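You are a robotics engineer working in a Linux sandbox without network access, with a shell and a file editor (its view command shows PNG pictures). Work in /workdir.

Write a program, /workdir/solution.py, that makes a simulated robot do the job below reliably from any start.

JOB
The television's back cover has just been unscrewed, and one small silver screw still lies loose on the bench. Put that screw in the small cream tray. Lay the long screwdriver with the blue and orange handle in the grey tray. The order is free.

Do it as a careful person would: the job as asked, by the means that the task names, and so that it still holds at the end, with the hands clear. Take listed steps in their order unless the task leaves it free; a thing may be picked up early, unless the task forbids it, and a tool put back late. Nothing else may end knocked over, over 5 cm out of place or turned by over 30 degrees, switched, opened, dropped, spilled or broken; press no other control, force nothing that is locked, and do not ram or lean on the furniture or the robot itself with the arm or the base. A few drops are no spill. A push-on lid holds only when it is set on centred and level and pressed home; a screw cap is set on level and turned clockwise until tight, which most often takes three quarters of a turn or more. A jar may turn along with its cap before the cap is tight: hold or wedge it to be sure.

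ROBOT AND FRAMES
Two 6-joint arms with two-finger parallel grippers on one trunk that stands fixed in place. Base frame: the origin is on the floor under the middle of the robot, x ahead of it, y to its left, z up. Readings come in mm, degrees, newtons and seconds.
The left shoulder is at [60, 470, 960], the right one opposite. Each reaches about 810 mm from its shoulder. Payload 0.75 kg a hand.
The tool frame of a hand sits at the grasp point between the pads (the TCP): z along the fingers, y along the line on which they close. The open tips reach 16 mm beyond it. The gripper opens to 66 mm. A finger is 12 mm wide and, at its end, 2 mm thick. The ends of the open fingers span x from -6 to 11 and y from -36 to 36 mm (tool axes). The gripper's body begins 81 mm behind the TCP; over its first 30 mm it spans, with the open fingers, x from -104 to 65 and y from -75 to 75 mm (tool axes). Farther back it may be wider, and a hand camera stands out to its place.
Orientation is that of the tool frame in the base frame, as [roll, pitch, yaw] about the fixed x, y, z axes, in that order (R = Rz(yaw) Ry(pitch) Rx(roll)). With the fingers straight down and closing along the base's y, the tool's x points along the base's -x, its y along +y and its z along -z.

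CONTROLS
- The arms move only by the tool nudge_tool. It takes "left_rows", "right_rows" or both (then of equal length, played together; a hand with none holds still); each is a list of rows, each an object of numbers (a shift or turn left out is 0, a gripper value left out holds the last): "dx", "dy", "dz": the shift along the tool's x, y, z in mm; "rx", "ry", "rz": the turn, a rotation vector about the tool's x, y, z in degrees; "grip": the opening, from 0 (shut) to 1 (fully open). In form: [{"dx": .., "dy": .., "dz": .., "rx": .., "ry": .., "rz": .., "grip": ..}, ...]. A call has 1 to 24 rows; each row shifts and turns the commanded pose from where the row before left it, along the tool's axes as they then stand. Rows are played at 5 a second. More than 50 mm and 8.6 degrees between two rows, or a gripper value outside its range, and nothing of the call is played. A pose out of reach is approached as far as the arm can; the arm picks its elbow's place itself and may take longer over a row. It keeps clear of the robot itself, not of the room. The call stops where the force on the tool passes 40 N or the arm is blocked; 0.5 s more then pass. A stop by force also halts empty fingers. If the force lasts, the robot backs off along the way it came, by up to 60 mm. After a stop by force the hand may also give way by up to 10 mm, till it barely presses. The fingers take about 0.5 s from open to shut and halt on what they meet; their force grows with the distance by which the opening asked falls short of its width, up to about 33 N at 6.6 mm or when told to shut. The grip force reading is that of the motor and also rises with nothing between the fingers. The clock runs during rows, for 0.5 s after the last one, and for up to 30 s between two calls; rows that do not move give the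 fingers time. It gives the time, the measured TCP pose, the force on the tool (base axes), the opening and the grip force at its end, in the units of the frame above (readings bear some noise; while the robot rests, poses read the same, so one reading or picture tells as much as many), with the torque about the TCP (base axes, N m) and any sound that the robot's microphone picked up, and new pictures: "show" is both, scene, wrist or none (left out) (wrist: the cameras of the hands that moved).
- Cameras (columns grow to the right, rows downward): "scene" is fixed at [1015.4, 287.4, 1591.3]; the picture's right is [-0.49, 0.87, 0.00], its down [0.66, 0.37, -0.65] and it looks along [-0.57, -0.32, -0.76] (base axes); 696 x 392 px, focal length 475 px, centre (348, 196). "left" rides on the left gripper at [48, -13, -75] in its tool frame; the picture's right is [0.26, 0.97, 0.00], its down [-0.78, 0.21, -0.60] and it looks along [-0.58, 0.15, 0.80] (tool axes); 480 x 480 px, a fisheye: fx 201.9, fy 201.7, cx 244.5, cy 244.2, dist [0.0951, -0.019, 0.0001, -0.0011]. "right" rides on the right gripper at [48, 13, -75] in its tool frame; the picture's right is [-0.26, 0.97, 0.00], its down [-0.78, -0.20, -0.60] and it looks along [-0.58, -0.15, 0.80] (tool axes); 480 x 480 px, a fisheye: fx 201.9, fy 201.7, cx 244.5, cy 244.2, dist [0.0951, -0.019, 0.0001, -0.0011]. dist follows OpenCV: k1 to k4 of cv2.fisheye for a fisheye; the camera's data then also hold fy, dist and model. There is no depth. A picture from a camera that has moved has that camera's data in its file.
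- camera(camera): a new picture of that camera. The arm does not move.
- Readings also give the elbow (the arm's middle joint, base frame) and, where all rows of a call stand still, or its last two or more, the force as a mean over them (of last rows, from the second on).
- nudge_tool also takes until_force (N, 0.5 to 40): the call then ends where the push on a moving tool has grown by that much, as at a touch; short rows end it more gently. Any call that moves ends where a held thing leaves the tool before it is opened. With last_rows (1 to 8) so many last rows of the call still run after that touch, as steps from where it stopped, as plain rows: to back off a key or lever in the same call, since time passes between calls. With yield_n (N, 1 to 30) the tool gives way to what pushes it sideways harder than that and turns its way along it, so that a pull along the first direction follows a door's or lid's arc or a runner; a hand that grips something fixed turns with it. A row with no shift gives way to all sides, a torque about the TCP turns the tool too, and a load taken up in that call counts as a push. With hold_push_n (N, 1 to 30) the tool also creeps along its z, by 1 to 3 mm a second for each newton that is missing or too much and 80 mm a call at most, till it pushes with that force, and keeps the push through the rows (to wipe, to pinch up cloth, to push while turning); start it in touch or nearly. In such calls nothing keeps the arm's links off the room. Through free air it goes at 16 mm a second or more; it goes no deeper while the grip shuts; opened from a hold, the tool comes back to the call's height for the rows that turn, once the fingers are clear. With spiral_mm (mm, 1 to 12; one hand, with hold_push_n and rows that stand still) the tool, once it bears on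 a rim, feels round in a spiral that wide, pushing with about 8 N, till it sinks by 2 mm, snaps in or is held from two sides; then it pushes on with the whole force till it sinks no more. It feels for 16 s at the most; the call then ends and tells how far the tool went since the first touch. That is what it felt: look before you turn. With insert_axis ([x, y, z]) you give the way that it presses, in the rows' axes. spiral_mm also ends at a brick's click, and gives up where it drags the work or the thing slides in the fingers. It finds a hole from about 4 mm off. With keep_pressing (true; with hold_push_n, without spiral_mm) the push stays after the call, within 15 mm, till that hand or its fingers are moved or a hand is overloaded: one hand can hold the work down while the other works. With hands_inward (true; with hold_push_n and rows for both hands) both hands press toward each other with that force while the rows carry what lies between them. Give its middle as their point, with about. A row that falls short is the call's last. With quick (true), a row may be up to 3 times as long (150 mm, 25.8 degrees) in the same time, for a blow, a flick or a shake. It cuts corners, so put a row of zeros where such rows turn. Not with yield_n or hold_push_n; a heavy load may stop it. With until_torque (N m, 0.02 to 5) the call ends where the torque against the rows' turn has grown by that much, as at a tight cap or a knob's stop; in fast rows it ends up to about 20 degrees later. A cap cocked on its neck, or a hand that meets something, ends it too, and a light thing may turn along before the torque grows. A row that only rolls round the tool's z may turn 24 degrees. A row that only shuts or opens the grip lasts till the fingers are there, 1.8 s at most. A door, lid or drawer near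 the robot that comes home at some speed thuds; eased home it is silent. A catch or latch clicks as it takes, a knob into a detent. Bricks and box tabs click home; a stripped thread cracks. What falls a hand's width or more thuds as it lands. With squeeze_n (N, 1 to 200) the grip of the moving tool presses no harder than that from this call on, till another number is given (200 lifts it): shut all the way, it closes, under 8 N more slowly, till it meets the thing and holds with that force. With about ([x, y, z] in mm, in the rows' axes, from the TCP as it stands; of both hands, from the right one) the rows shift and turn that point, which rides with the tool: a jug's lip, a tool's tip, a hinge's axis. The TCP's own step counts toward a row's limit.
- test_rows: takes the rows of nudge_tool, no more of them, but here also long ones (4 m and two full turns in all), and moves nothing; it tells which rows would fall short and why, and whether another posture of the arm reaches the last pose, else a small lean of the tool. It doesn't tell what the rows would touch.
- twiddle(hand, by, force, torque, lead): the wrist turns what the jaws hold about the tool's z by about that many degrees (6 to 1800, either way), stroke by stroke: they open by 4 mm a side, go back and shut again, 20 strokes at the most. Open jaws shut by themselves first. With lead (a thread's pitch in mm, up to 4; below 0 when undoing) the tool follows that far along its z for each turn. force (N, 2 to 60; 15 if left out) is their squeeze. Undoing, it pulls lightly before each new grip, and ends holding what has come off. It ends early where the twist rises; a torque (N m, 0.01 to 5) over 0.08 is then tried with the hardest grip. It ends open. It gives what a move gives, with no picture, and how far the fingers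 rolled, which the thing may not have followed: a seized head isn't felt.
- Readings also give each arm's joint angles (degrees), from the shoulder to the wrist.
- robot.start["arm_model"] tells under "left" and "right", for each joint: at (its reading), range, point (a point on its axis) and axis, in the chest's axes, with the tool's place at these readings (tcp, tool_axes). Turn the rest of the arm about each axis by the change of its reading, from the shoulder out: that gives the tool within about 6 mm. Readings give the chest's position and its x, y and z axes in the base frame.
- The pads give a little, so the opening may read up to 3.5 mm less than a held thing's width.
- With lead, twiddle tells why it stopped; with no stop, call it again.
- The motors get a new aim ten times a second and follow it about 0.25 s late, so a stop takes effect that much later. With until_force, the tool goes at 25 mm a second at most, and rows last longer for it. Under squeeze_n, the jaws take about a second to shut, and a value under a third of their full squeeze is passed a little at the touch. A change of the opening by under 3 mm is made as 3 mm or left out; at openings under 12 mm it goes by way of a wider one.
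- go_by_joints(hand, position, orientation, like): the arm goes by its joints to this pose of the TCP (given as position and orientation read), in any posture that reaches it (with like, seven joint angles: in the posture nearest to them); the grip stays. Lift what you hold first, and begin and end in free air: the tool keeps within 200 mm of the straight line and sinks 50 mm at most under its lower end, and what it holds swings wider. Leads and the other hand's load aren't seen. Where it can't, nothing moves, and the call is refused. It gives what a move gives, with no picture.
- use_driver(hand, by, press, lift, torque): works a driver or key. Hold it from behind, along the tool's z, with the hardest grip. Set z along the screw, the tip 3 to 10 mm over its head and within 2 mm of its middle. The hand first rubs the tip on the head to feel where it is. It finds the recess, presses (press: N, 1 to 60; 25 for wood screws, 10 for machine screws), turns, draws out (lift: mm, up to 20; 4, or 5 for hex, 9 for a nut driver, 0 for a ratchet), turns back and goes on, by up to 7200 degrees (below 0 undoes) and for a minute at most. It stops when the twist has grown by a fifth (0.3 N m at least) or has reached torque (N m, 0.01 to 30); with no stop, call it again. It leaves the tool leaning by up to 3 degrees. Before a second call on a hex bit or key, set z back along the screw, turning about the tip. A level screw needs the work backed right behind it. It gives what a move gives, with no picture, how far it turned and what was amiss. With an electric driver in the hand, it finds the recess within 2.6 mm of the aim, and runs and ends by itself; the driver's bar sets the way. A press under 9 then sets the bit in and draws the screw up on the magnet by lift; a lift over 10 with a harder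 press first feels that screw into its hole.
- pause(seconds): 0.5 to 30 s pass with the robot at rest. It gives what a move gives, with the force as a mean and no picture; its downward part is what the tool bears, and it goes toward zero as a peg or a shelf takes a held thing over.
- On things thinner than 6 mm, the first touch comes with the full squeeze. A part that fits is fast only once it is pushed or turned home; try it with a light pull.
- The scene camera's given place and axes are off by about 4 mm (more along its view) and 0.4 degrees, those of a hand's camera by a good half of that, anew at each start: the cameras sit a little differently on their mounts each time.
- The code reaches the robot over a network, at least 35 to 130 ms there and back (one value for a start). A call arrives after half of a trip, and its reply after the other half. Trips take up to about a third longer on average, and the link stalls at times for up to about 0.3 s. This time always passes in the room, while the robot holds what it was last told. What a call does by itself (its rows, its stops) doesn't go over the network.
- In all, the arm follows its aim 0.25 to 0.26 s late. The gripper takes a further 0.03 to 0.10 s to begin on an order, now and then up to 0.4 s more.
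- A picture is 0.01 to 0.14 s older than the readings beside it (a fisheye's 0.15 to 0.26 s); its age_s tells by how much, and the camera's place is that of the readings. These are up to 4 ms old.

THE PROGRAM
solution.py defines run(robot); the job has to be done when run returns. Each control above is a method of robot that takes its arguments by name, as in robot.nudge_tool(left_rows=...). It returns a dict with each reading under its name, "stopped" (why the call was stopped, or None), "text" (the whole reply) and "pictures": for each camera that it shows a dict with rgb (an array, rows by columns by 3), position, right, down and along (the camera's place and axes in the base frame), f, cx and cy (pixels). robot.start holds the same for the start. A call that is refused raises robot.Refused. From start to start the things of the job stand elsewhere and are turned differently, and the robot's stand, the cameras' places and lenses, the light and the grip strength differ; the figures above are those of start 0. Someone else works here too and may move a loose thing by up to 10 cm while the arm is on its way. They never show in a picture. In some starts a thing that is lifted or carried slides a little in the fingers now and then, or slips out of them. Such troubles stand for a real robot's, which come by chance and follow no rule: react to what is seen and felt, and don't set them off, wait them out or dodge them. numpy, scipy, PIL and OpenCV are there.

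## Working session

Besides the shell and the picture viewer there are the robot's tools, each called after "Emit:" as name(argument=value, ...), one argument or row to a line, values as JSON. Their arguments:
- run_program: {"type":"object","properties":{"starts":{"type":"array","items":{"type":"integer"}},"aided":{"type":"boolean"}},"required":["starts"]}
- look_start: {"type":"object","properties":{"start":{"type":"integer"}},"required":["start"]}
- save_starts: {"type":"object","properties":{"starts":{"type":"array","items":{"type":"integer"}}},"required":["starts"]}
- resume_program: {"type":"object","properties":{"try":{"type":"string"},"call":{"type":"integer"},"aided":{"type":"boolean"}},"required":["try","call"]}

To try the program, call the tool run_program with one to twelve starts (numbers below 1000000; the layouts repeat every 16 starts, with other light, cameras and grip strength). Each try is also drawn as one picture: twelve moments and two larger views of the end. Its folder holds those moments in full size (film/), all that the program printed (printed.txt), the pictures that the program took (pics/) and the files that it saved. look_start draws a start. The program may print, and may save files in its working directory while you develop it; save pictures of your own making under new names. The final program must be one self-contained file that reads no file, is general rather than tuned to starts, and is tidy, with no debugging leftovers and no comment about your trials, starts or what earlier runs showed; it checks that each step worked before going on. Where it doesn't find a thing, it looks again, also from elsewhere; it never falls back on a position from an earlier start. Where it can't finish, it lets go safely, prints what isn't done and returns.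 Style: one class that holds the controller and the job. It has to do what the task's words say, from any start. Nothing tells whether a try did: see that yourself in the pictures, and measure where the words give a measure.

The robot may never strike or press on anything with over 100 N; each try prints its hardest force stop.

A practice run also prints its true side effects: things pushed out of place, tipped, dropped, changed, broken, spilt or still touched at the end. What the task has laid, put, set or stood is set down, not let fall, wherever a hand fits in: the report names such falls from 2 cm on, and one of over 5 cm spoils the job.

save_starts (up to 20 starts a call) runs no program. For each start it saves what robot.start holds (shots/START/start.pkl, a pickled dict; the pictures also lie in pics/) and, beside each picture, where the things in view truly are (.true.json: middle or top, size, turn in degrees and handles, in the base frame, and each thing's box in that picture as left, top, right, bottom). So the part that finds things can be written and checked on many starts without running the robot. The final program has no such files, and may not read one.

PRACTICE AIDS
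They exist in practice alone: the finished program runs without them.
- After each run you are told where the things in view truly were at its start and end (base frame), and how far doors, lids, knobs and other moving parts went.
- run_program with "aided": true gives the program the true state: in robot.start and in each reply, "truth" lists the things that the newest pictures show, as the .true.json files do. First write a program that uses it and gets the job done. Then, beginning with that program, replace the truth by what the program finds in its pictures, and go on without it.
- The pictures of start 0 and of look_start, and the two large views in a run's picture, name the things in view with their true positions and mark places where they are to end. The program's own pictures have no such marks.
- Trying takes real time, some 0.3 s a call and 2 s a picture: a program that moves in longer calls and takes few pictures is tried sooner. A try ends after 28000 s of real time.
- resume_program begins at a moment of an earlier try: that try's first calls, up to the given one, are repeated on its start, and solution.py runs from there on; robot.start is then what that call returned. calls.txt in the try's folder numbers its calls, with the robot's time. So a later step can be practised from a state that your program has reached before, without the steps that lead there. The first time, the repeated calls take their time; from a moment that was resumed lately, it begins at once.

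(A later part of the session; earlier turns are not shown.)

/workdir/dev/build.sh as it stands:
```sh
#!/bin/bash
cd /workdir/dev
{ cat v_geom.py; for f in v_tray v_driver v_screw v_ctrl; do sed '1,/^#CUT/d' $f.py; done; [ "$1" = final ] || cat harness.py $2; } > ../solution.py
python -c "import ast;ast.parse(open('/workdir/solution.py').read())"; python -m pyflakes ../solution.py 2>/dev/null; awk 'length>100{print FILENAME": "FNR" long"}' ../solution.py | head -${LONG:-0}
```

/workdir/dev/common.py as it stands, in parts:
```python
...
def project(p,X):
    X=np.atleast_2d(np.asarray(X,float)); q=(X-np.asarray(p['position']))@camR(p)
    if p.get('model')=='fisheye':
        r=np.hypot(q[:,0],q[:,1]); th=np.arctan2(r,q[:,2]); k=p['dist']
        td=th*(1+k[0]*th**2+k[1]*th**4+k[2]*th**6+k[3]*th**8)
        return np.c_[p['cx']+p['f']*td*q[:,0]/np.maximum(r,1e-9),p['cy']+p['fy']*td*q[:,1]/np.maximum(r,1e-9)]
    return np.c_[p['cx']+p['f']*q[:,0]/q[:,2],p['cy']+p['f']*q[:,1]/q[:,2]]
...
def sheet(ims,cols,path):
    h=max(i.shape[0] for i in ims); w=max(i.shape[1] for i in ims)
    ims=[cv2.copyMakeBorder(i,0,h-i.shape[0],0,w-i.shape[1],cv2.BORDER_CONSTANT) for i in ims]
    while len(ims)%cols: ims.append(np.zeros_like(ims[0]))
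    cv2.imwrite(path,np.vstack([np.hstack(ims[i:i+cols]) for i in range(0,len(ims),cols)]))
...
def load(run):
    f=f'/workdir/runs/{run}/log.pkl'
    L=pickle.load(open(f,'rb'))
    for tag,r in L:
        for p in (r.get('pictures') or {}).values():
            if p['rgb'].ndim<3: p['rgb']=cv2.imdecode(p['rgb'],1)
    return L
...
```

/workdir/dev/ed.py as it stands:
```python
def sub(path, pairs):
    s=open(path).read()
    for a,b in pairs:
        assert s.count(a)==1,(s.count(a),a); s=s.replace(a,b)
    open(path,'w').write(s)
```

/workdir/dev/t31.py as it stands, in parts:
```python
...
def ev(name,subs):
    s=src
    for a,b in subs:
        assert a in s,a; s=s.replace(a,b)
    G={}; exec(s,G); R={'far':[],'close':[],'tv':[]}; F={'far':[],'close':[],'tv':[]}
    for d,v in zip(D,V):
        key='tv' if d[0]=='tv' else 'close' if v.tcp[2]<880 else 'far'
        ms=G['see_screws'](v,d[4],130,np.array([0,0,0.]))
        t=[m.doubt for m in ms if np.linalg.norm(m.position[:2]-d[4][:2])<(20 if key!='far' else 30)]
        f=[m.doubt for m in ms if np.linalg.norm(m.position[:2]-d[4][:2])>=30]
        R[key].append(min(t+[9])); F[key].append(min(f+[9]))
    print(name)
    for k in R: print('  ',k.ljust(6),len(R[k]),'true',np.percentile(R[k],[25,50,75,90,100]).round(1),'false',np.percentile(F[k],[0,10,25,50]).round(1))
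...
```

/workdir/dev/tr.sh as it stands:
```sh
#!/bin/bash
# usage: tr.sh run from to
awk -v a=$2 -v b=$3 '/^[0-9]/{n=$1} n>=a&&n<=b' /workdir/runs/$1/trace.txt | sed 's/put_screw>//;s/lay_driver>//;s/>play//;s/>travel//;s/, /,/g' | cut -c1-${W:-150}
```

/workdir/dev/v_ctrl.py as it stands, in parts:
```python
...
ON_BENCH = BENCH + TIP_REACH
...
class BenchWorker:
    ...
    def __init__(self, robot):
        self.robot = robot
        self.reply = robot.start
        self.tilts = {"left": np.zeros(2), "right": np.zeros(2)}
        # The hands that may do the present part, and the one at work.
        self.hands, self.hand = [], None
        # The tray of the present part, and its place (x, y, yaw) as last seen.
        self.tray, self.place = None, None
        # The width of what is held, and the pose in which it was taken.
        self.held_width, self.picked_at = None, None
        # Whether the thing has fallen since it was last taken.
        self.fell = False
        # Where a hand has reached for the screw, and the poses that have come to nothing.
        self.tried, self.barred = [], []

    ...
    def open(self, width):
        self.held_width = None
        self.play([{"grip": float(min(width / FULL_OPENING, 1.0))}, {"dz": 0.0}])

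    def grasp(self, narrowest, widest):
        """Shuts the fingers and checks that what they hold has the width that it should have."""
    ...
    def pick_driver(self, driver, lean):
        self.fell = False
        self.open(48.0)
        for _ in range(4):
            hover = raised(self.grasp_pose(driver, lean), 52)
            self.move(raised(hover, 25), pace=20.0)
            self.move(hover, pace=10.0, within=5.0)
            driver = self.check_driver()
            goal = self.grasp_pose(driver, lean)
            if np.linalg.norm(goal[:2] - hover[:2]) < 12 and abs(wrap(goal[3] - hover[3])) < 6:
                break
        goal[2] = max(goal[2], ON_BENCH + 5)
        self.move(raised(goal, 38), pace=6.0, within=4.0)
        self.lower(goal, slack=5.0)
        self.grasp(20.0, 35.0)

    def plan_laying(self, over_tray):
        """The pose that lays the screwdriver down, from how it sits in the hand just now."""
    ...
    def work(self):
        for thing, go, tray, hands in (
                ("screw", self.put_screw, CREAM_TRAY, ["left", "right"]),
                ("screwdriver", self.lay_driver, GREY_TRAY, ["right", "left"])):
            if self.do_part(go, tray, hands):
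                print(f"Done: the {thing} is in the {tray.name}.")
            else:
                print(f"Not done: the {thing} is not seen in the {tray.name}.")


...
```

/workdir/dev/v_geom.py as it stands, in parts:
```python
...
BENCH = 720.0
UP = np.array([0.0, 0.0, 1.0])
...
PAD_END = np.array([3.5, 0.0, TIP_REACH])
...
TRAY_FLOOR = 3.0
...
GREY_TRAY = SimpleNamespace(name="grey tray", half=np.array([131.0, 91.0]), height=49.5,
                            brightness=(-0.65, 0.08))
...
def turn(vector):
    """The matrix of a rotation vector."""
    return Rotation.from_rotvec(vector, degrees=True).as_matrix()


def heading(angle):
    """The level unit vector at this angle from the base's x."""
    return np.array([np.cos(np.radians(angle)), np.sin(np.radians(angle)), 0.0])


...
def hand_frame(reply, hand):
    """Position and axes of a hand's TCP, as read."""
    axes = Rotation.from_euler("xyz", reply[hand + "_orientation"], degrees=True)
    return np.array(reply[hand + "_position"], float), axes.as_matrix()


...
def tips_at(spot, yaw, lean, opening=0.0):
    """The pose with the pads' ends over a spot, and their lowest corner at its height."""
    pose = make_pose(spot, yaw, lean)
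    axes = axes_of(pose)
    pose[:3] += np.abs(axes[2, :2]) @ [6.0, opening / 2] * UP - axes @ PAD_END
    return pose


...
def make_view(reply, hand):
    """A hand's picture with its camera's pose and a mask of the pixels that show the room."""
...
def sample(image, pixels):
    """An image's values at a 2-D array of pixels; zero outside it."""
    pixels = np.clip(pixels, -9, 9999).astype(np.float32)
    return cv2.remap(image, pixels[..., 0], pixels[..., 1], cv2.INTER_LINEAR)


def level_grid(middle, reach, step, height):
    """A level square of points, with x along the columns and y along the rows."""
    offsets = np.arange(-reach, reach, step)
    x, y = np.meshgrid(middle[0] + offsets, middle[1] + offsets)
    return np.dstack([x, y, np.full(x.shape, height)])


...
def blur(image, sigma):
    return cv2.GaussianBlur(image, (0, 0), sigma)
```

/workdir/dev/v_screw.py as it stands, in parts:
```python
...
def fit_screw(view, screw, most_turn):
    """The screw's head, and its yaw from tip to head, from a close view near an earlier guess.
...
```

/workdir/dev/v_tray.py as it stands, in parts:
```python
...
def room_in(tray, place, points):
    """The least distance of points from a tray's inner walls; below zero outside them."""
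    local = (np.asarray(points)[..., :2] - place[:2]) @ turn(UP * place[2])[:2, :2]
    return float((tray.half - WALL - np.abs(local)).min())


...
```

```bash
cd /workdir/dev && grep -n "drop" ../runs/021_start22/trace.txt | tail -1 | cut -c1-60; W=140 ./tr.sh 021_start22 138 202 | grep -v "find_tray\|withdraw\|test_rows"
```

```text
159:129 160.2 lay_driver>place_driver>drop [515.6, -449.3, 8
138 172.2 find_driver>look_from>look [466.4,-453.3,890.5,107.4,-2.2,2.3] F [14.7,0.6,-2.6] w 65.4 0.0 
    see_driver ([420.9,-374.7,735.1],[108.4,0.2,0.6,5.2])
    see_driver ([421.0,-375.0,735.2],[108.4,-1.9,0.5,5.0])
139 173.6 pick_driver>pick_driver>open [466.6,-453.3,890.5,107.4,-2.0,2.0] F [17.9,1.9,-0.4] w 47.5 0.0 
140 175.2 pick_driver>pick_driver>move [450.5,-454.9,834.2,107.9,-7.6,10.5] F [-9.6,-1.2,1.6] w 47.5 0.1 
141 176.1 pick_driver>pick_driver>move [445.8,-453.6,820.4,108.3,-8.3,12.5] F [-16.7,-2.0,1.4] w 47.5 0.1 
142 177.5 pick_driver>pick_driver>move [450.2,-449.8,798.9,108.3,-7.8,11.7] F [-2.0,-0.1,4.8] w 47.5 0.1 
143 178.3 pick_driver>pick_driver>check_driver>look [450.1,-449.8,798.7,108.3,-7.8,11.7] F [-1.1,-0.6,5.0] w 47.5 0.0 
    see_driver ([421.8,-377.0,733.5],[108.3,-0.3,0.5,4.6])
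    see_driver ([421.8,-376.9,733.1],[108.3,-0.3,0.5,4.6])
144 180.0 pick_driver>pick_driver>move [449.6,-454.8,779.8,108.6,-6.6,12.4] F [-2.3,0.4,4.4] w 47.5 0.0 
145 181.0 pick_driver>pick_driver>lower [450.5,-454.3,774.9,108.3,-6.6,12.1] F [5.7,0.6,5.9] w 47.5 0.0 
146 182.0 pick_driver>pick_driver>lower [448.3,-454.5,767.7,108.2,-6.6,12.8] F [-6.3,-0.6,3.5] w 47.5 0.0 
147 182.9 pick_driver>pick_driver>lower [448.3,-454.6,762.1,108.3,-6.6,12.8] F [-1.3,-0.9,5.7] w 47.5 0.1 
148 183.9 pick_driver>pick_driver>lower [447.6,-454.5,755.2,108.2,-6.5,12.9] F [-3.0,-0.2,5.5] w 47.5 0.0 
149 184.9 pick_driver>pick_driver>lower [448.2,-454.5,749.1,108.2,-6.4,12.7] F [-6.9,0.4,6.1] w 47.5 0.0 
150 185.9 pick_driver>pick_driver>lower [448.0,-454.5,745.9,108.4,-6.4,12.8] F [-13.8,0.6,11.1] w 47.1 0.1 
151 186.7 pick_driver>pick_driver>lower [448.2,-454.5,745.8,108.4,-6.4,12.7] F [-16.4,1.0,12.5] w 46.7 0.0 
152 187.7 pick_driver>pick_driver>lower>ease [448.2,-454.5,745.8,108.4,-6.4,12.8] F [-14.6,0.4,7.9] w 47.1 0.1 
153 188.4 pick_driver>pick_driver>lower>ease [448.0,-454.6,745.9,108.4,-6.4,12.9] F [-9.1,-0.6,1.9] w 47.5 0.1 
154 189.2 pick_driver>pick_driver>lower>ease [447.9,-454.6,746.1,108.4,-6.5,13.0] F [-12.5,0.0,1.3] w 47.5 0.4 
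    see_tray ([470.9,-385.5,89.9],[-0.2,-0.4],[0.39,0.54,0.58,0.6])
161 199.9 find_driver>look_from>move [471.9,-348.3,902.2,90.1,-3.5,2.0] F [2.8,-0.8,-4.2] w 65.4 0.0 
162 200.7 find_driver>look_from>look [472.0,-348.2,902.5,90.1,-3.4,2.0] F [1.7,0.0,-5.1] w 65.4 0.1 
    see_driver ([427.6,-380.8,736.1],[107.8,0.4,0.9,6.5])
    see_driver ([428.9,-379.1,751.3],[107.3,4.4,0.4,6.0])
163 202.4 find_driver>look_from>move [468.7,-451.0,886.4,107.2,-1.9,2.1] F [19.5,1.5,-1.5] w 65.4 0.2 
164 203.1 find_driver>look_from>look [468.6,-451.0,886.3,107.2,-1.9,2.1] F [18.2,2.6,-1.3] w 65.4 0.0 
    see_driver ([422.3,-375.2,734.4],[108.4,-0.1,0.5,5.2])
    see_driver ([422.3,-375.2,732.9],[108.4,-2.6,0.5,5.2])
165 204.5 pick_driver>pick_driver>open [468.4,-451.0,886.5,107.2,-1.9,2.1] F [9.9,1.0,-3.6] w 47.5 0.1 
166 206.1 pick_driver>pick_driver>move [452.0,-454.1,833.9,107.9,-10.0,17.7] F [-16.9,-3.0,2.5] w 47.5 0.1 
167 207.1 pick_driver>pick_driver>move [449.4,-452.3,821.7,108.2,-10.7,19.0] F [-10.7,-1.6,4.1] w 47.5 0.1 
168 208.7 pick_driver>pick_driver>move [451.5,-452.3,795.4,108.3,-10.7,19.0] F [-11.0,-1.7,4.2] w 47.5 0.1 
169 209.5 pick_driver>pick_driver>check_driver>look [451.7,-452.2,795.3,108.3,-10.7,19.0] F [-10.4,-1.8,4.2] w 47.5 0.0 
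    see_driver ([422.6,-378.7,735.0],[107.9,0.1,0.4,4.6])
    see_driver ([422.5,-378.6,734.2],[108.0,-1.1,0.4,4.6])
170 211.0 pick_driver>pick_driver>move [453.0,-455.5,782.4,107.7,-9.6,19.0] F [-2.6,-0.2,5.3] w 47.5 0.0 
171 212.0 pick_driver>pick_driver>lower [452.0,-456.5,775.3,107.6,-9.0,19.3] F [-8.9,-0.1,2.7] w 47.5 0.0 
172 212.9 pick_driver>pick_driver>lower [452.5,-456.3,769.6,107.7,-8.9,19.1] F [2.0,0.8,6.7] w 47.5 0.1 
173 213.9 pick_driver>pick_driver>lower [451.0,-456.4,763.3,107.8,-9.0,19.5] F [-0.9,0.2,4.9] w 47.5 0.0 
174 214.9 pick_driver>pick_driver>lower [451.1,-456.4,757.4,107.7,-8.9,19.5] F [1.4,0.0,5.0] w 47.5 0.1 
175 215.9 pick_driver>pick_driver>lower [450.7,-456.1,751.7,107.7,-8.8,19.4] F [4.0,0.1,5.0] w 47.5 0.1 
176 216.9 pick_driver>pick_driver>lower [450.7,-456.1,749.8,108.0,-9.3,19.1] F [3.7,-0.1,11.5] w 46.7 0.1 
177 217.9 pick_driver>pick_driver>lower>ease [450.6,-456.2,749.8,108.0,-9.4,19.2] F [-2.6,0.0,6.1] w 47.5 0.0 
178 218.6 pick_driver>pick_driver>lower>ease [450.3,-456.3,749.9,108.0,-9.4,19.3] F [2.7,-0.8,1.7] w 47.9 0.6 
179 219.4 pick_driver>pick_driver>lower>ease [449.2,-456.5,750.7,107.9,-9.5,19.7] F [0.3,-0.4,0.5] w 47.5 0.1 
    see_tray ([471.8,-381.4,89.8],[0.4,-0.0],[0.54,0.61,0.62,0.7])
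186 231.5 find_driver>look_from>move [474.4,-350.3,904.5,90.1,-2.8,2.0] F [12.0,2.9,-2.5] w 65.4 0.0 
187 232.3 find_driver>look_from>look [474.4,-350.3,904.6,90.1,-2.8,2.0] F [12.3,3.1,-2.8] w 65.4 0.0 
    see_driver ([427.4,-379.6,735.7],[106.4,0.3,0.5,6.6])
    see_driver ([428.2,-378.7,744.7],[106.2,2.7,0.3,6.3])
188 234.0 find_driver>look_from>move [465.9,-451.8,889.0,106.3,-2.4,2.4] F [17.7,1.8,-1.4] w 65.4 0.1 
189 234.8 find_driver>look_from>look [465.8,-451.8,889.0,106.3,-2.4,2.4] F [17.7,1.5,-1.6] w 65.4 0.0 
    see_driver ([422.3,-374.7,735.6],[107.1,0.3,0.7,5.2])
    see_driver ([422.5,-375.2,736.9],[107.1,-1.4,0.6,5.0])
192 238.8 travel>move [400.8,-341.0,981.0,90.0,-3.7,2.7] F [-1.5,-1.6,-8.5] w 65.4 0.0 
```

```bash
cd /workdir/dev && for r in 21; do echo == $r; awk '/^[0-9]/{n=$1; p=$4} /see_screws|fit_screw/{print n,p,$0} /grasp|stopped|place_screw>open/{print}' ../runs/021_start$r/trace.txt | sed 's/put_screw>//;s/>play//;s/, /,/g;s/  */ /g' | cut -c1-150 | sed -n 5,34p; done; for r in 17; do echo == $r; awk '/^[0-9]/{n=$1; p=$4} /see_screws|fit_screw/{print n,p,$0} /grasp|stopped|place_screw>open/{print}' ../runs/021_start$r/trace.txt | sed 's/put_screw>//;s/>play//;s/, /,/g;s/  */ /g' | cut -c1-150 | sed -n 6,30p; done
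```

```text
== 21
31 36.6 pick_screw>pick_screw>grasp [463.3,406.3,736.5,-46.1,0.0,0.1] F [-0.7,0.5,-0.5] w 6.8 29.7 
42 50.5 place_screw>open [342.1,432.7,737.5,7.6,-0.3,-0.2] F [-6.6,-0.4,7.2] w 11.9 0.1 
50 [317.6, see_screws [([361.7,264.0],[64.4,4.8],False),([250.0,338.6],[61.2,5.5],False)]
52 [462.5, see_screws [([337.4,425.4],[135.3,3.1],False),([366.7,257.8],[118.9,7.3],False)]
54 [341.9, see_screws [([320.3,434.6],[90.6,10.6],False),([318.3,406.5],[98.4,11.2],False)]
57 [337.3, see_screws [([250.6,217.1],[90.0,4.7],False),([251.1,336.0],[-147.8,5.6],False)]
60 [473.1, see_screws [([343.4,425.8],[146.2,3.3],False),([340.2,726.7],[139.9,3.9],False)]
63 [349.4, see_screws [([320.9,434.0],[87.3,10.1],False),([320.6,393.6],[98.2,11.4],False)]
65 [340.1, see_screws [([356.7,746.6],[150.3,3.7],False)]
69 [333.5, see_screws [([343.1,741.6],[136.4,3.9],False),([262.5,343.4],[59.7,5.8],False)]
72 [346.8, see_screws [([358.8,746.8],[148.0,3.8],False)]
77 [571.4, see_screws [([627.9,806.0],[92.1,1.8],False),([698.4,644.4],[116.4,7.7],False)]
80 [601.9, see_screws [([648.8,796.5],[94.5,2.3],False),([657.9,846.3],[169.3,10.8],False)]
84 [645.0, fit_screw ([649.2,794.1],-85.5,0.4300000071525574)
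101 [644.6, fit_screw ([649.2,794.9],-73.5,0.33000001311302185)
102 126.8 pick_screw>pick_screw>grasp [642.7,789.7,740.3,34.4,16.5,-23.9] F [-1.8,-0.5,-1.3] w 0.0 22.7 
103 128.0 pick_screw>pick_screw>grasp>open [641.5,792.2,740.4,34.6,16.7,-23.7] F [9.6,6.8,-0.5] w 29.5 0.0 
111 [316.0, see_screws [([250.5,338.2],[-135.0,5.5],False),([224.2,340.7],[154.0,6.4],False)]
113 [461.9, see_screws [([336.1,425.7],[165.0,2.4],False),([366.8,260.0],[124.9,5.9],False)]
115 [340.6, see_screws [([319.2,394.2],[90.5,11.6],False),([318.4,432.9],[93.5,11.9],False)]
118 [340.1, see_screws [([252.9,220.2],[72.3,4.6],False),([250.9,336.0],[64.4,5.5],False)]
120 [470.9, see_screws [([340.0,726.5],[143.6,3.7],False),([518.3,713.2],[135.6,5.3],False)]
123 [347.3, see_screws [([357.0,745.7],[151.5,3.7],False)]
127 [332.4, see_screws [([343.2,741.5],[138.4,3.7],False),([262.6,343.4],[73.4,5.9],False)]
130 [347.2, see_screws [([358.7,746.5],[147.7,3.8],False)]
135 [571.8, see_screws [([628.0,805.8],[91.6,2.4],False),([545.8,417.4],[66.0,7.0],False)]
138 [602.4, see_screws [([648.8,796.0],[94.0,2.1],False),([656.1,846.2],[159.0,10.0],False)]
142 [644.0, fit_screw ([648.0,795.6],-80.0,0.4300000071525574)
159 [643.0, fit_screw ([647.6,795.6],-86.0,0.28999999165534973)
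160 206.5 pick_screw>pick_screw>grasp [644.3,788.1,739.7,10.2,4.6,-29.2] F [21.1,12.1,-2.6] w 0.0 22.5 
== 17
41 50.9 place_screw>open [433.1,338.9,739.8,-20.0,-25.7,-15.3] F [-7.6,1.9,8.5] w 11.7 0.1 
49 [273.8, see_screws [([446.7,320.6],[-174.9,4.0],False),([198.2,224.5],[76.1,4.8],False)]
51 [425.3, see_screws [([447.0,335.7],[-136.0,6.1],False),([451.5,342.4],[54.1,12.0],False)]
53 [412.2, see_screws [([436.9,334.5],[165.8,3.3],False),([302.1,282.7],[160.2,7.0],False)]
55 [432.6, see_screws [([435.7,331.7],[164.2,2.7],False),([452.7,352.7],[61.2,7.9],False)]
59 [436.6, fit_screw ([440.1,328.9],-3.8,0.27000001072883606)
62 [444.9, fit_screw ([427.7,332.9],-183.8,0.25)
67 [425.7, fit_screw ([440.5,328.5],-363.8,0.3100000023841858)
85 [275.2, see_screws [([444.6,320.4],[173.7,3.0],False),([199.4,222.6],[135.0,4.9],False)]
87 [445.4, see_screws [([448.8,340.2],[53.3,4.4],False),([453.5,348.4],[55.9,13.2],False)]
89 [414.0, see_screws [([436.9,334.6],[165.6,3.1],False),([303.5,283.1],[158.3,6.2],False)]
91 [430.7, see_screws [([437.6,331.8],[179.7,2.7],False),([448.5,346.8],[55.3,12.3],False)]
95 [343.3, see_screws [([240.3,236.5],[87.4,5.1],False),([485.9,470.1],[95.4,5.7],False)]
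98 [471.8, see_screws [([432.3,347.4],[146.4,2.7],False),([675.6,641.4],[75.3,7.9],False)]
101 [407.7, see_screws [([433.5,341.6],[123.2,3.1],False),([444.3,356.5],[53.7,11.2],False)]
105 [330.4, see_screws [([323.6,756.1],[151.4,3.7],False),([499.1,618.4],[84.3,5.7],False)]
108 [327.5, see_screws [([307.3,755.2],[135.0,4.0],False)]
113 [570.5, see_screws [([616.4,815.8],[86.3,2.0],False),([757.3,643.5],[-173.0,5.3],False)]
116 [582.7, see_screws [([603.1,804.6],[86.8,2.2],False),([611.8,864.4],[89.7,4.1],False)]
120 [600.8, fit_screw ([601.9,806.6],86.8,0.46000000834465027)
130 [602.1, fit_screw ([601.5,805.4],92.8,0.33000001311302185)
131 185.7 pick_screw>pick_screw>grasp [602.8,801.3,742.1,86.6,30.3,-1.9] F [-7.7,-3.7,3.2] w 0.0 15.9 
132 186.9 pick_screw>pick_screw>grasp>open [601.6,801.5,742.0,86.5,30.3,-1.6] F [-5.5,-3.2,5.3] w 28.5 0.0 
140 [276.2, see_screws [([444.3,319.8],[176.7,3.2],False),([199.6,226.5],[118.8,4.8],False)]
142 [445.9, see_screws [([447.1,339.6],[-137.4,6.0],False),([452.9,347.8],[54.8,13.0],False)]
```

```bash
cd /workdir/dev && cat > t37.py <<'EOF'
import sys,pickle; sys.path.insert(0,'/workdir/dev')
from common import load
from v_screw import *
D=[d for d in pickle.load(open('marks.pkl','rb')) if d[0]!='wall']
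for run in ('021_start21','019_start19','020_start23','012_start19','021_start24'):
    L=load(run)
    ks=[n for n,(t,r) in enumerate(L) if 'place_screw>open' in t]
    if not ks: continue
    k=ks[0]; p,ax=hand_frame(L[k][1],'left'); spot=p+ax@PAD_END; c=0
    for n,(tag,r) in list(enumerate(L))[k:]:
        if 'left' not in (r.get('pictures') or {}) or 'pick_screw' in tag: continue
        if 'place_screw' in tag or c>7: break
        if 'find_screw' in tag and np.linalg.norm(np.array(r['left_position'][:2])-spot[:2])<200: D.append(('wall',run,n,r,spot)); c+=1
    print(run,spot.round(),c)
pickle.dump(D,open('marks.pkl','wb'))
EOF
python t37.py; sed -i "s/R={'far':\[\],'close':\[\],'tv':\[\]}; F={'far':\[\],'close':\[\],'tv':\[\]}/R={k:[] for k in ('far','close','tv','wall')}; F={k:[] for k in R}/; s/key='tv' if d\[0\]=='tv' else/key=d[0] if d[0]!='nat' else/" t31.py
cat > t32.py <<'EOF'
from t31 import *
def ridge(L,n=12):
    return ("    crest = blur(marks, 3.0)\n",f"""    lines = [cv2.line(np.zeros((2*{L}+1,)*2, np.uint8), *np.rint({L} + np.outer([-{L},{L}], heading(a)[:2])).astype(int).tolist(), 1) for a in np.arange(0,180,180/{n})]
    marks = (marks - np.max([cv2.morphologyEx(marks, cv2.MORPH_OPEN, k) for k in lines], axis=0)).clip(0)
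    crest = blur(marks, 3.0)
""")
ev('base',[])
ev('ridge25',[ridge(25,18)])
ev('ridge25 peak',[ridge(25,18),('mark.peak / 0.48','mark.peak / 0.43')])
ev('ridge25 peak it2',[ridge(25,18),('mark.peak / 0.48','mark.peak / 0.43'),('iterations=3','iterations=2')])
EOF
time python t32.py
```

```text
021_start21 [339. 432. 721.] 8
019_start19 [301. 376. 721.] 2
020_start23 [240. 440. 726.] 0
012_start19 [288. 438. 726.] 0
base
   far    27 true [1.3 1.5 2.  2.5 3.1] false [6.3 7.2 7.7 8.5]
   close  30 true [0.9 1.1 1.2 1.7 1.9] false [4.5 6.9 7.6 8.6]
   tv     32 true [3.  3.5 4.1 5.3 9. ] false [3.5 5.3 6.4 7.5]
   wall   10 true [3. 9. 9. 9. 9.] false [3.8 5.2 5.4 5.6]
ridge25
   far    27 true [1.2 1.5 2.  2.5 3.3] false [3.7 5.6 6.9 8.6]
   close  30 true [0.9 1.  1.2 1.6 1.9] false [4.7 7.7 8.9 9. ]
   tv     32 true [3.1 4.  4.4 5.6 9. ] false [3.6 4.9 6.9 9. ]
   wall   10 true [3.2 4.  6.2 6.8 8.1] false [5.4 5.6 5.7 5.8]
ridge25 peak
   far    27 true [1.2 1.5 1.7 2.2 3.3] false [3.7 5.6 6.9 8.4]
   close  30 true [0.9 1.1 1.2 1.5 1.7] false [4.8 7.5 8.7 9. ]
   tv     32 true [3.2 3.9 4.5 5.4 9. ] false [3.7 5.1 6.8 9. ]
   wall   10 true [3.1 3.9 6.2 6.8 8.1] false [5.4 5.4 5.5 5.6]
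ridge25 peak it2
   far    27 true [1.2 1.5 1.7 2.2 3.3] false [3.7 5.3 6.6 8.5]
   close  30 true [0.9 1.1 1.2 1.4 1.7] false [4.8 7.5 8.6 9. ]
   tv     32 true [3.2 3.9 4.8 5.6 9. ] false [4.  5.1 7.3 9. ]
   wall   10 true [3.1 3.9 6.2 6.8 8.1] false [5.4 5.4 5.5 5.6]
real	0m30.108s
user	0m26.824s
sys	0m2.704s
```

```bash
cd /workdir/dev && cat > t38.py <<'EOF'
import sys,pickle; sys.path.insert(0,'/workdir/dev')
from common import sheet
from v_screw import *
def feats(v,fit):
    step=0.4
    loc=level_grid([0,0],26,step,0.0)-[5,0,0]
    px=project(v,loc@turn(UP*fit.yaw).T+fit.position)
    im=sample(v.tones,px)[...,0]; clear=sample(v.clear,px)>0
    along,across=loc[...,0],loc[...,1]
    gap=np.minimum(np.hypot(along,across)-4.0,np.hypot(along-along.clip(-12.5,-6),across)-2.2)
    s=blur(im,1.0)
    top=s-ndimage.grey_opening(s,11)
    slope=np.hypot(*np.gradient(blur(im,2.0),step))
    ring=(gap>2)&(gap<8)&clear
    if ring.sum()<50: return 0,9,9
    return top[gap<-0.5].max(), np.percentile(slope[ring],50), np.percentile(slope[ring],75)
ims=[]
for kind,run,n,r,spot in pickle.load(open('marks.pkl','rb')):
    if kind!='wall' or r['left_position'][2]>875 or np.linalg.norm(np.array(r['left_position'][:2])-spot[:2])>60: continue
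    v=make_view(r,'left')
    f=fit_screw(v,SimpleNamespace(position=np.r_[spot[:2],723],yaw=0.0,in_tray=False),180)
    g=level_grid([0,0],36,0.3,0.0)@turn(UP*f.yaw).T+f.position-5*heading(f.yaw)
    im=sample(v.rgb,project(v,g))[:,:,::-1].copy()
    cv2.putText(im,'%s %d'%(run[1:3]+'_'+run[9:],n),(2,12),0,0.4,(0,160,0),1); cv2.putText(im,'%.2f g%.2f %.3f %.3f'%(f.score,*feats(v,f)),(2,230),0,0.45,(255,255,0),1)
    ims.append(im)
sheet(ims,6,'o.png')
EOF
python t38.py
```

```text
(no output)
```

View /workdir/dev/o.png

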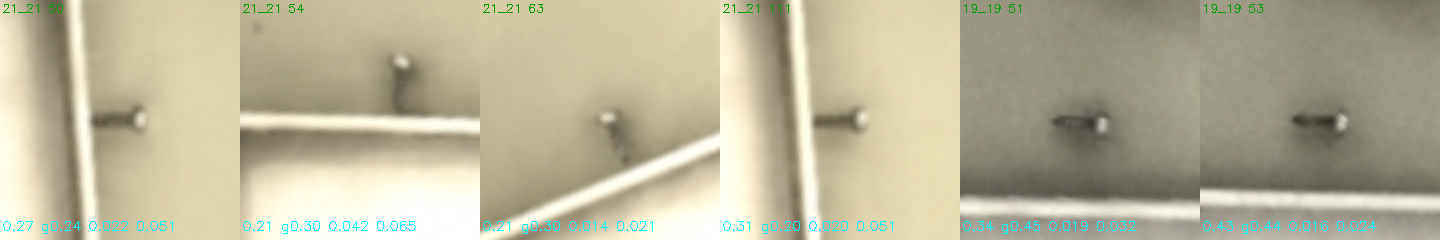

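```bash
cd /workdir/dev && python - <<'EOF'
from ed import sub
sub('v_ctrl.py',[
('''        self.fell = False
        self.open(48.0)
''','''        opening = 48.0
        self.open(opening)
'''),
('''        goal[2] = max(goal[2], ON_BENCH + 5)
''','''        floor = BENCH + (TRAY_FLOOR if room_in(GREY_TRAY, self.place, goal) > 0 else 0.0)
        goal[2] = max(goal[2], tips_at(floor * UP, goal[3], goal[4:], opening)[2] + 1)
'''),
('''        self.grasp(20.0, 35.0)
''','''        self.grasp(20.0, 35.0)
        self.fell = False
'''),
('''is not seen in the {tray.name}.")''','''is not seen to be set down in the {tray.name}.")'''),
])
EOF
LONG=20 ./build.sh final; ./build.sh dev faults.py
```

```text
(no output)
```

Emit:
run_program(
  starts=[22,26,27,29,31],
  aided=true,
)

```text
start 22: the program ran to its end; ended at 278 s after 241 calls; force stops 0; side effects: screwdriver was dropped, not set down; cross-head screwdriver was let fall 7 cm into its place; picture: runs/022_start22/film.png
truly, at the start (base frame, mm): cover screw middle [457.0, 413.0, 723.0], turned -129.0 degrees; screw tray top [308.0, 492.0, 722.0], turned -91.0 degrees; cross-head screwdriver middle [412.0, -39.0, 733.0], turned 114.0 degrees; scrap tray top [470.0, -380.0, 722.0], turned -90.0 degrees; screw tray middle [308.0, 492.0, 729.0], turned -91.0 degrees; blue mains tester middle [515.0, 524.0, 727.0], turned -87.0 degrees; television back cover middle [691.0, 103.0, 933.0], turned -59.0 degrees; yellow notebook cover middle [639.0, 568.0, 728.0], turned to -0.0 degrees (shut 0.0, open 180.0); yellow notebook middle [639.0, 567.0, 725.0], turned -80.0 degrees; tube television middle [691.0, 103.0, 878.0], turned -59.0 degrees; scrap tray middle [470.0, -380.0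, 745.0], turned -90.0 degrees
truly, at the end (base frame, mm): cover screw middle [304.0, 491.0, 726.0], turned -80.0 degrees; screw tray top [308.0, 492.0, 722.0], turned -91.0 degrees; cross-head screwdriver middle [453.0, -381.0, 736.0], turned 119.0 degrees; scrap tray top [463.0, -382.0, 722.0], turned -91.0 degrees; screw tray middle [308.0, 492.0, 729.0], turned -91.0 degrees; scrap tray middle [463.0, -382.0, 745.0], turned -91.0 degrees; blue mains tester middle [515.0, 524.0, 727.0], turned -87.0 degrees; power supply board middle [642.0, -470.0, 727.0], turned -169.0 degrees; multimeter dial middle [531.0, -613.0, 753.0], turned to 0.0 degrees (shut 0.0, open 340.0); red battery middle [685.0, -281.0, 725.0], turned 73.0 degrees; black test lead middle [489.0, -619.0, 727.0]; black multimeter middle [535.0, -608.0, 735.0], turned -142.0 degrees; dark green circuit board middle [623.0, -521.0, 722.0], turned 147.0 degrees; yellow notebook cover middle [639.0, 568.0, 728.0], turned to -0.0 degrees (shut 0.0, open 180.0); yellow notebook middle [639.0, 567.0, 725.0], turned -80.0 degrees; paper tape roll middle [724.0, -337.0, 726.0], turned -70.0 degrees
truly, parts that move: yellow notebook cover turns from 0 (shut) to 180 (open) degrees: -0 at the start, -0 to -0 on the way, -0 at the end; blue notebook cover turns from 0 (shut) to 180 (open) degrees: -0 at the start, -0 to -0 on the way, -0 at the end; timer start key slides from 0 (shut) to 2 (open) mm: -0 at the start, -0 to -0 on the way, -0 at the end; timer second key slides from 0 (shut) to 2 (open) mm: -0 at the start, -0 to -0 on the way, -0 at the end; timer minute key slides from 0 (shut) to 2 (open) mm: -0 at the start, -0 to -0 on the way, -0 at the end; multimeter dial turns from 0 (shut) to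 340 (open) degrees: 0 at the start, 0 to 0 on the way, 0 at the end
FAULTS mid over
Setback: the held thing slipped out
Setback: the fingers shut to 0.0 mm
Done: the screw is in the cream tray.
Setback: the held thing slipped out
Done: the screwdriver is in the grey tray.

start 26: the program ran to its end; ended at 554 s after 435 calls; force stops 1, the hardest at 40 N; side effects: none; picture: runs/022_start26/film.png
truly, at the start (base frame, mm): cover screw middle [407.0, 463.0, 723.0], turned -129.0 degrees; screw tray top [232.0, 376.0, 722.0], turned -92.0 degrees; cross-head screwdriver middle [362.0, 11.0, 733.0], turned 114.0 degrees; scrap tray top [420.0, -330.0, 722.0], turned -90.0 degrees; screw tray middle [232.0, 376.0, 729.0], turned -92.0 degrees; television back cover middle [641.0, 153.0, 933.0], turned -59.0 degrees; blue mains tester middle [465.0, 574.0, 727.0], turned -87.0 degrees; tube television middle [641.0, 153.0, 878.0], turned -59.0 degrees; yellow notebook cover middle [589.0, 618.0, 728.0], turned to -0.0 degrees (shut 0.0, open 180.0); yellow notebook middle [589.0, 617.0, 725.0], turned -80.0 degrees; scrap tray middle [420.0, -330.0, 745.0], turned -90.0 degrees
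truly, at the end (base frame, mm): cover screw middle [232.0, 373.0, 726.0], turned 7.0 degrees; screw tray top [232.0, 376.0, 722.0], turned -91.0 degrees; cross-head screwdriver middle [406.0, -331.0, 737.0], turned 119.0 degrees; scrap tray top [420.0, -330.0, 722.0], turned -90.0 degrees; scrap tray middle [420.0, -330.0, 745.0], turned -90.0 degrees; screw tray middle [232.0, 376.0, 729.0], turned -91.0 degrees; blue mains tester middle [465.0, 574.0, 727.0], turned -87.0 degrees; power supply board middle [592.0, -420.0, 727.0], turned -169.0 degrees; multimeter dial middle [481.0, -563.0, 753.0], turned to 0.0 degrees (shut 0.0, open 340.0); black multimeter middle [485.0, -558.0, 735.0], turned -142.0 degrees; black lead plug middle [443.0, -593.0, 751.0], turned -142.0 degrees; dark green circuit board middle [573.0, -471.0, 722.0], turned 147.0 degrees; black test lead middle [439.0, -569.0, 727.0]; red lead plug middle [455.0, -608.0, 750.0], turned -142.0 degrees; red battery middle [635.0, -231.0, 725.0], turned 73.0 degrees; red test lead middle [412.0, -603.0, 722.0]
truly, parts that move: yellow notebook cover turns from 0 (shut) to 180 (open) degrees: -0 at the start, -0 to -0 on the way, -0 at the end; blue notebook cover turns from 0 (shut) to 180 (open) degrees: -0 at the start, -0 to -0 on the way, -0 at the end; timer start key slides from 0 (shut) to 2 (open) mm: -0 at the start, -0 to -0 on the way, -0 at the end; timer second key slides from 0 (shut) to 2 (open) mm: -0 at the start, -0 to -0 on the way, -0 at the end; timer minute key slides from 0 (shut) to 2 (open) mm: -0 at the start, -0 to -0 on the way, -0 at the end; power strip switch turns from 0 (shut) to 24 (open) degrees: -0 at the start, -0 to -0 on the way, -0 at the end; multimeter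 dial turns from 0 (shut) to 340 (open) degrees: 0 at the start, 0 to 0 on the way, 0 at the end
FAULTS wall tip
Setback: laid by the wall
Setback: the fingers shut to 0.0 mm
Setback: there is no room for the hand at the screw
Setback: stopped in row 4 (left hand): the force on the tool passed its limit at 40 N (the readings are from after the stop); the commanded pose is now the measured one
Setback: the fingers shut to 0.0 mm
Setback: there is no room for the hand at the screw
Done: the screw is in the cream tray.
Setback: the held thing slipped out
Done: the screwdriver is in the grey tray.

start 27: the program ran to its end; ended at 182 s after 149 calls; force stops 0; side effects: none; picture: runs/022_start27/film.png
truly, at the start (base frame, mm): cover screw middle [407.0, 413.0, 723.0], turned -129.0 degrees; screw tray top [257.0, 358.0, 722.0], turned -83.0 degrees; cross-head screwdriver middle [362.0, -39.0, 733.0], turned 114.0 degrees; television back cover middle [641.0, 103.0, 933.0], turned -59.0 degrees; tube television middle [641.0, 103.0, 878.0], turned -59.0 degrees; blue mains tester middle [465.0, 524.0, 727.0], turned -87.0 degrees; screw tray middle [257.0, 358.0, 729.0], turned -83.0 degrees; yellow notebook cover middle [589.0, 568.0, 728.0], turned to -0.0 degrees (shut 0.0, open 180.0); yellow notebook middle [589.0, 567.0, 725.0], turned -80.0 degrees; blue notebook cover middle [556.0, 686.0, 725.0], turned to -0.0 degrees (shut 0.0, open 180.0); blue notebook middle [556.0, 685.0, 722.0], turned -72.0 degrees; pink kitchen timer middle [712.0, 645.0, 743.0], turned -78.0 degrees; scrap tray middle [420.0, -380.0, 745.0], turned -90.0 degrees
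truly, at the end (base frame, mm): cover screw middle [249.0, 356.0, 726.0], turned -63.0 degrees; screw tray top [257.0, 358.0, 722.0], turned -83.0 degrees; cross-head screwdriver middle [430.0, -367.0, 736.0], turned 122.0 degrees; scrap tray top [422.0, -380.0, 722.0], turned -90.0 degrees; scrap tray middle [422.0, -380.0, 745.0], turned -90.0 degrees; screw tray middle [257.0, 358.0, 729.0], turned -83.0 degrees; blue mains tester middle [465.0, 524.0, 727.0], turned -87.0 degrees; power supply board middle [592.0, -470.0, 727.0], turned -169.0 degrees; red battery middle [635.0, -281.0, 725.0], turned 73.0 degrees; dark green circuit board middle [572.0, -521.0, 722.0], turned 147.0 degrees; multimeter dial middle [481.0, -613.0, 753.0], turned to 0.0 degrees (shut 0.0, open 340.0); yellow notebook cover middle [589.0, 568.0, 728.0], turned to -0.0 degrees (shut 0.0, open 180.0); yellow notebook middle [589.0, 567.0, 725.0], turned -80.0 degrees; black multimeter middle [485.0, -608.0, 735.0], turned -142.0 degrees; paper tape roll middle [674.0, -337.0, 726.0], turned -70.0 degrees; black test lead middle [439.0, -619.0, 727.0]
truly, parts that move: yellow notebook cover turns from 0 (shut) to 180 (open) degrees: -0 at the start, -0 to -0 on the way, -0 at the end; blue notebook cover turns from 0 (shut) to 180 (open) degrees: -0 at the start, -0 to -0 on the way, -0 at the end; timer start key slides from 0 (shut) to 2 (open) mm: -0 at the start, -0 to -0 on the way, -0 at the end; timer second key slides from 0 (shut) to 2 (open) mm: -0 at the start, -0 to -0 on the way, -0 at the end; timer minute key slides from 0 (shut) to 2 (open) mm: -0 at the start, -0 to -0 on the way, -0 at the end; multimeter dial turns from 0 (shut) to 340 (open) degrees: 0 at the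 start, 0 to 0 on the way, 0 at the end
FAULTS mid butt
Setback: the held thing slipped out
Done: the screw is in the cream tray.
Done: the screwdriver is in the grey tray.

start 29: the program ran to its end; ended at 196 s after 166 calls; force stops 0; side effects: screwdriver was dropped, not set down; cross-head screwdriver was let fall 10 cm into its place; picture: runs/022_start29/film.png
truly, at the start (base frame, mm): cover screw middle [457.0, 463.0, 723.0], turned -129.0 degrees; screw tray top [272.0, 445.0, 722.0], turned -30.0 degrees; cross-head screwdriver middle [412.0, 11.0, 733.0], turned 114.0 degrees; scrap tray top [470.0, -330.0, 722.0], turned -90.0 degrees; screw tray middle [272.0, 445.0, 729.0], turned -30.0 degrees; blue mains tester middle [515.0, 574.0, 727.0], turned -87.0 degrees; television back cover middle [691.0, 153.0, 933.0], turned -59.0 degrees; scrap tray middle [470.0, -330.0, 745.0], turned -90.0 degrees; yellow notebook cover middle [639.0, 618.0, 728.0], turned to -0.0 degrees (shut 0.0, open 180.0); yellow notebook middle [639.0, 617.0, 725.0], turned -80.0 degrees; tube television middle [691.0, 153.0, 878.0], turned -59.0 degrees
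truly, at the end (base frame, mm): cover screw middle [290.0, 436.0, 726.0], turned 117.0 degrees; screw tray top [272.0, 445.0, 722.0], turned -30.0 degrees; cross-head screwdriver middle [454.0, -330.0, 736.0], turned 122.0 degrees; scrap tray top [467.0, -330.0, 722.0], turned -90.0 degrees; screw tray middle [272.0, 445.0, 729.0], turned -30.0 degrees; scrap tray middle [467.0, -330.0, 745.0], turned -90.0 degrees; blue mains tester middle [515.0, 574.0, 727.0], turned -87.0 degrees; multimeter dial middle [531.0, -563.0, 753.0], turned to 0.0 degrees (shut 0.0, open 340.0); black test lead middle [489.0, -569.0, 727.0]; black multimeter middle [535.0, -558.0, 735.0], turned -142.0 degrees; power supply board middle [642.0, -420.0, 727.0], turned -169.0 degrees; dark green circuit board middle [623.0, -471.0, 722.0], turned 147.0 degrees; red test lead middle [462.0, -603.0, 722.0]; red battery middle [685.0, -231.0, 725.0], turned 73.0 degrees; red test probe middle [687.0, -520.0, 735.0], turned -8.0 degrees; paper tape roll middle [724.0, -287.0, 726.0], turned -70.0 degrees
truly, parts that move: yellow notebook cover turns from 0 (shut) to 180 (open) degrees: -0 at the start, -0 to -0 on the way, -0 at the end; blue notebook cover turns from 0 (shut) to 180 (open) degrees: -0 at the start, -0 to -0 on the way, -0 at the end; timer start key slides from 0 (shut) to 2 (open) mm: -0 at the start, -0 to -0 on the way, -0 at the end; timer second key slides from 0 (shut) to 2 (open) mm: -0 at the start, -0 to -0 on the way, -0 at the end; timer minute key slides from 0 (shut) to 2 (open) mm: -0 at the start, -0 to -0 on the way, -0 at the end; multimeter dial turns from 0 (shut) to 340 (open) degrees: 0 at the start, 0 to 0 on the way, 0 at the end
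FAULTS rim over
Setback: the held thing slipped out
Done: the screw is in the cream tray.
Setback: the held thing slipped out
Setback: the held thing slipped out
Done: the screwdriver is in the grey tray.

start 31: the program ran to its end; ended at 226 s after 192 calls; force stops 0; side effects: screwdriver was dropped, not set down; cross-head screwdriver was let fall 8 cm into its place; picture: runs/022_start31/film.png
truly, at the start (base frame, mm): screw tray top [260.0, 469.0, 722.0], turned -107.0 degrees; cross-head screwdriver middle [412.0, 11.0, 733.0], turned 114.0 degrees; scrap tray top [470.0, -330.0, 722.0], turned -90.0 degrees; screw tray middle [260.0, 469.0, 729.0], turned -107.0 degrees; blue mains tester middle [515.0, 574.0, 727.0], turned -87.0 degrees; yellow notebook cover middle [639.0, 618.0, 728.0], turned to -0.0 degrees (shut 0.0, open 180.0); yellow notebook middle [639.0, 617.0, 725.0], turned -80.0 degrees; television back cover middle [691.0, 153.0, 933.0], turned -59.0 degrees; scrap tray middle [470.0, -330.0, 745.0], turned -90.0 degrees; tube television middle [691.0, 153.0, 878.0], turned -59.0 degrees; blue notebook cover middle [606.0, 736.0, 725.0], turned to -0.0 degrees (shut 0.0, open 180.0); blue notebook middle [606.0, 735.0, 722.0], turned -72.0 degrees; red battery middle [685.0, -231.0, 725.0], turned 73.0 degrees
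truly, at the end (base frame, mm): cover screw middle [250.0, 461.0, 726.0], turned -80.0 degrees; screw tray top [260.0, 469.0, 722.0], turned -107.0 degrees; cross-head screwdriver middle [456.0, -329.0, 736.0], turned 121.0 degrees; scrap tray top [467.0, -331.0, 722.0], turned -90.0 degrees; screw tray middle [260.0, 469.0, 729.0], turned -107.0 degrees; scrap tray middle [467.0, -331.0, 745.0], turned -90.0 degrees; blue mains tester middle [515.0, 574.0, 727.0], turned -87.0 degrees; multimeter dial middle [531.0, -563.0, 753.0], turned to 0.0 degrees (shut 0.0, open 340.0); black lead plug middle [493.0, -593.0, 751.0], turned -142.0 degrees; black test lead middle [489.0, -569.0, 727.0]; black multimeter middle [535.0, -558.0, 735.0], turned -142.0 degrees; power supply board middle [642.0, -420.0, 727.0], turned -169.0 degrees; dark green circuit board middle [622.0, -471.0, 722.0], turned 147.0 degrees; red test lead middle [462.0, -603.0, 722.0]; red battery middle [685.0, -231.0, 725.0], turned 73.0 degrees; red test probe middle [687.0, -520.0, 735.0], turned -8.0 degrees
truly, parts that move: yellow notebook cover turns from 0 (shut) to 180 (open) degrees: -0 at the start, -0 to -0 on the way, -0 at the end; blue notebook cover turns from 0 (shut) to 180 (open) degrees: -0 at the start, -0 to -0 on the way, -0 at the end; timer start key slides from 0 (shut) to 2 (open) mm: -0 at the start, -0 to -0 on the way, -0 at the end; timer second key slides from 0 (shut) to 2 (open) mm: -0 at the start, -0 to -0 on the way, -0 at the end; timer minute key slides from 0 (shut) to 2 (open) mm: -0 at the start, -0 to -0 on the way, -0 at the end; multimeter dial turns from 0 (shut) to 340 (open) degrees: 0 at the start, 0 to 0 on the way, 0 at the end
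FAULTS mid over
Setback: the held thing slipped out
Done: the screw is in the cream tray.
Setback: the held thing slipped out
Done: the screwdriver is in the grey tray.
```

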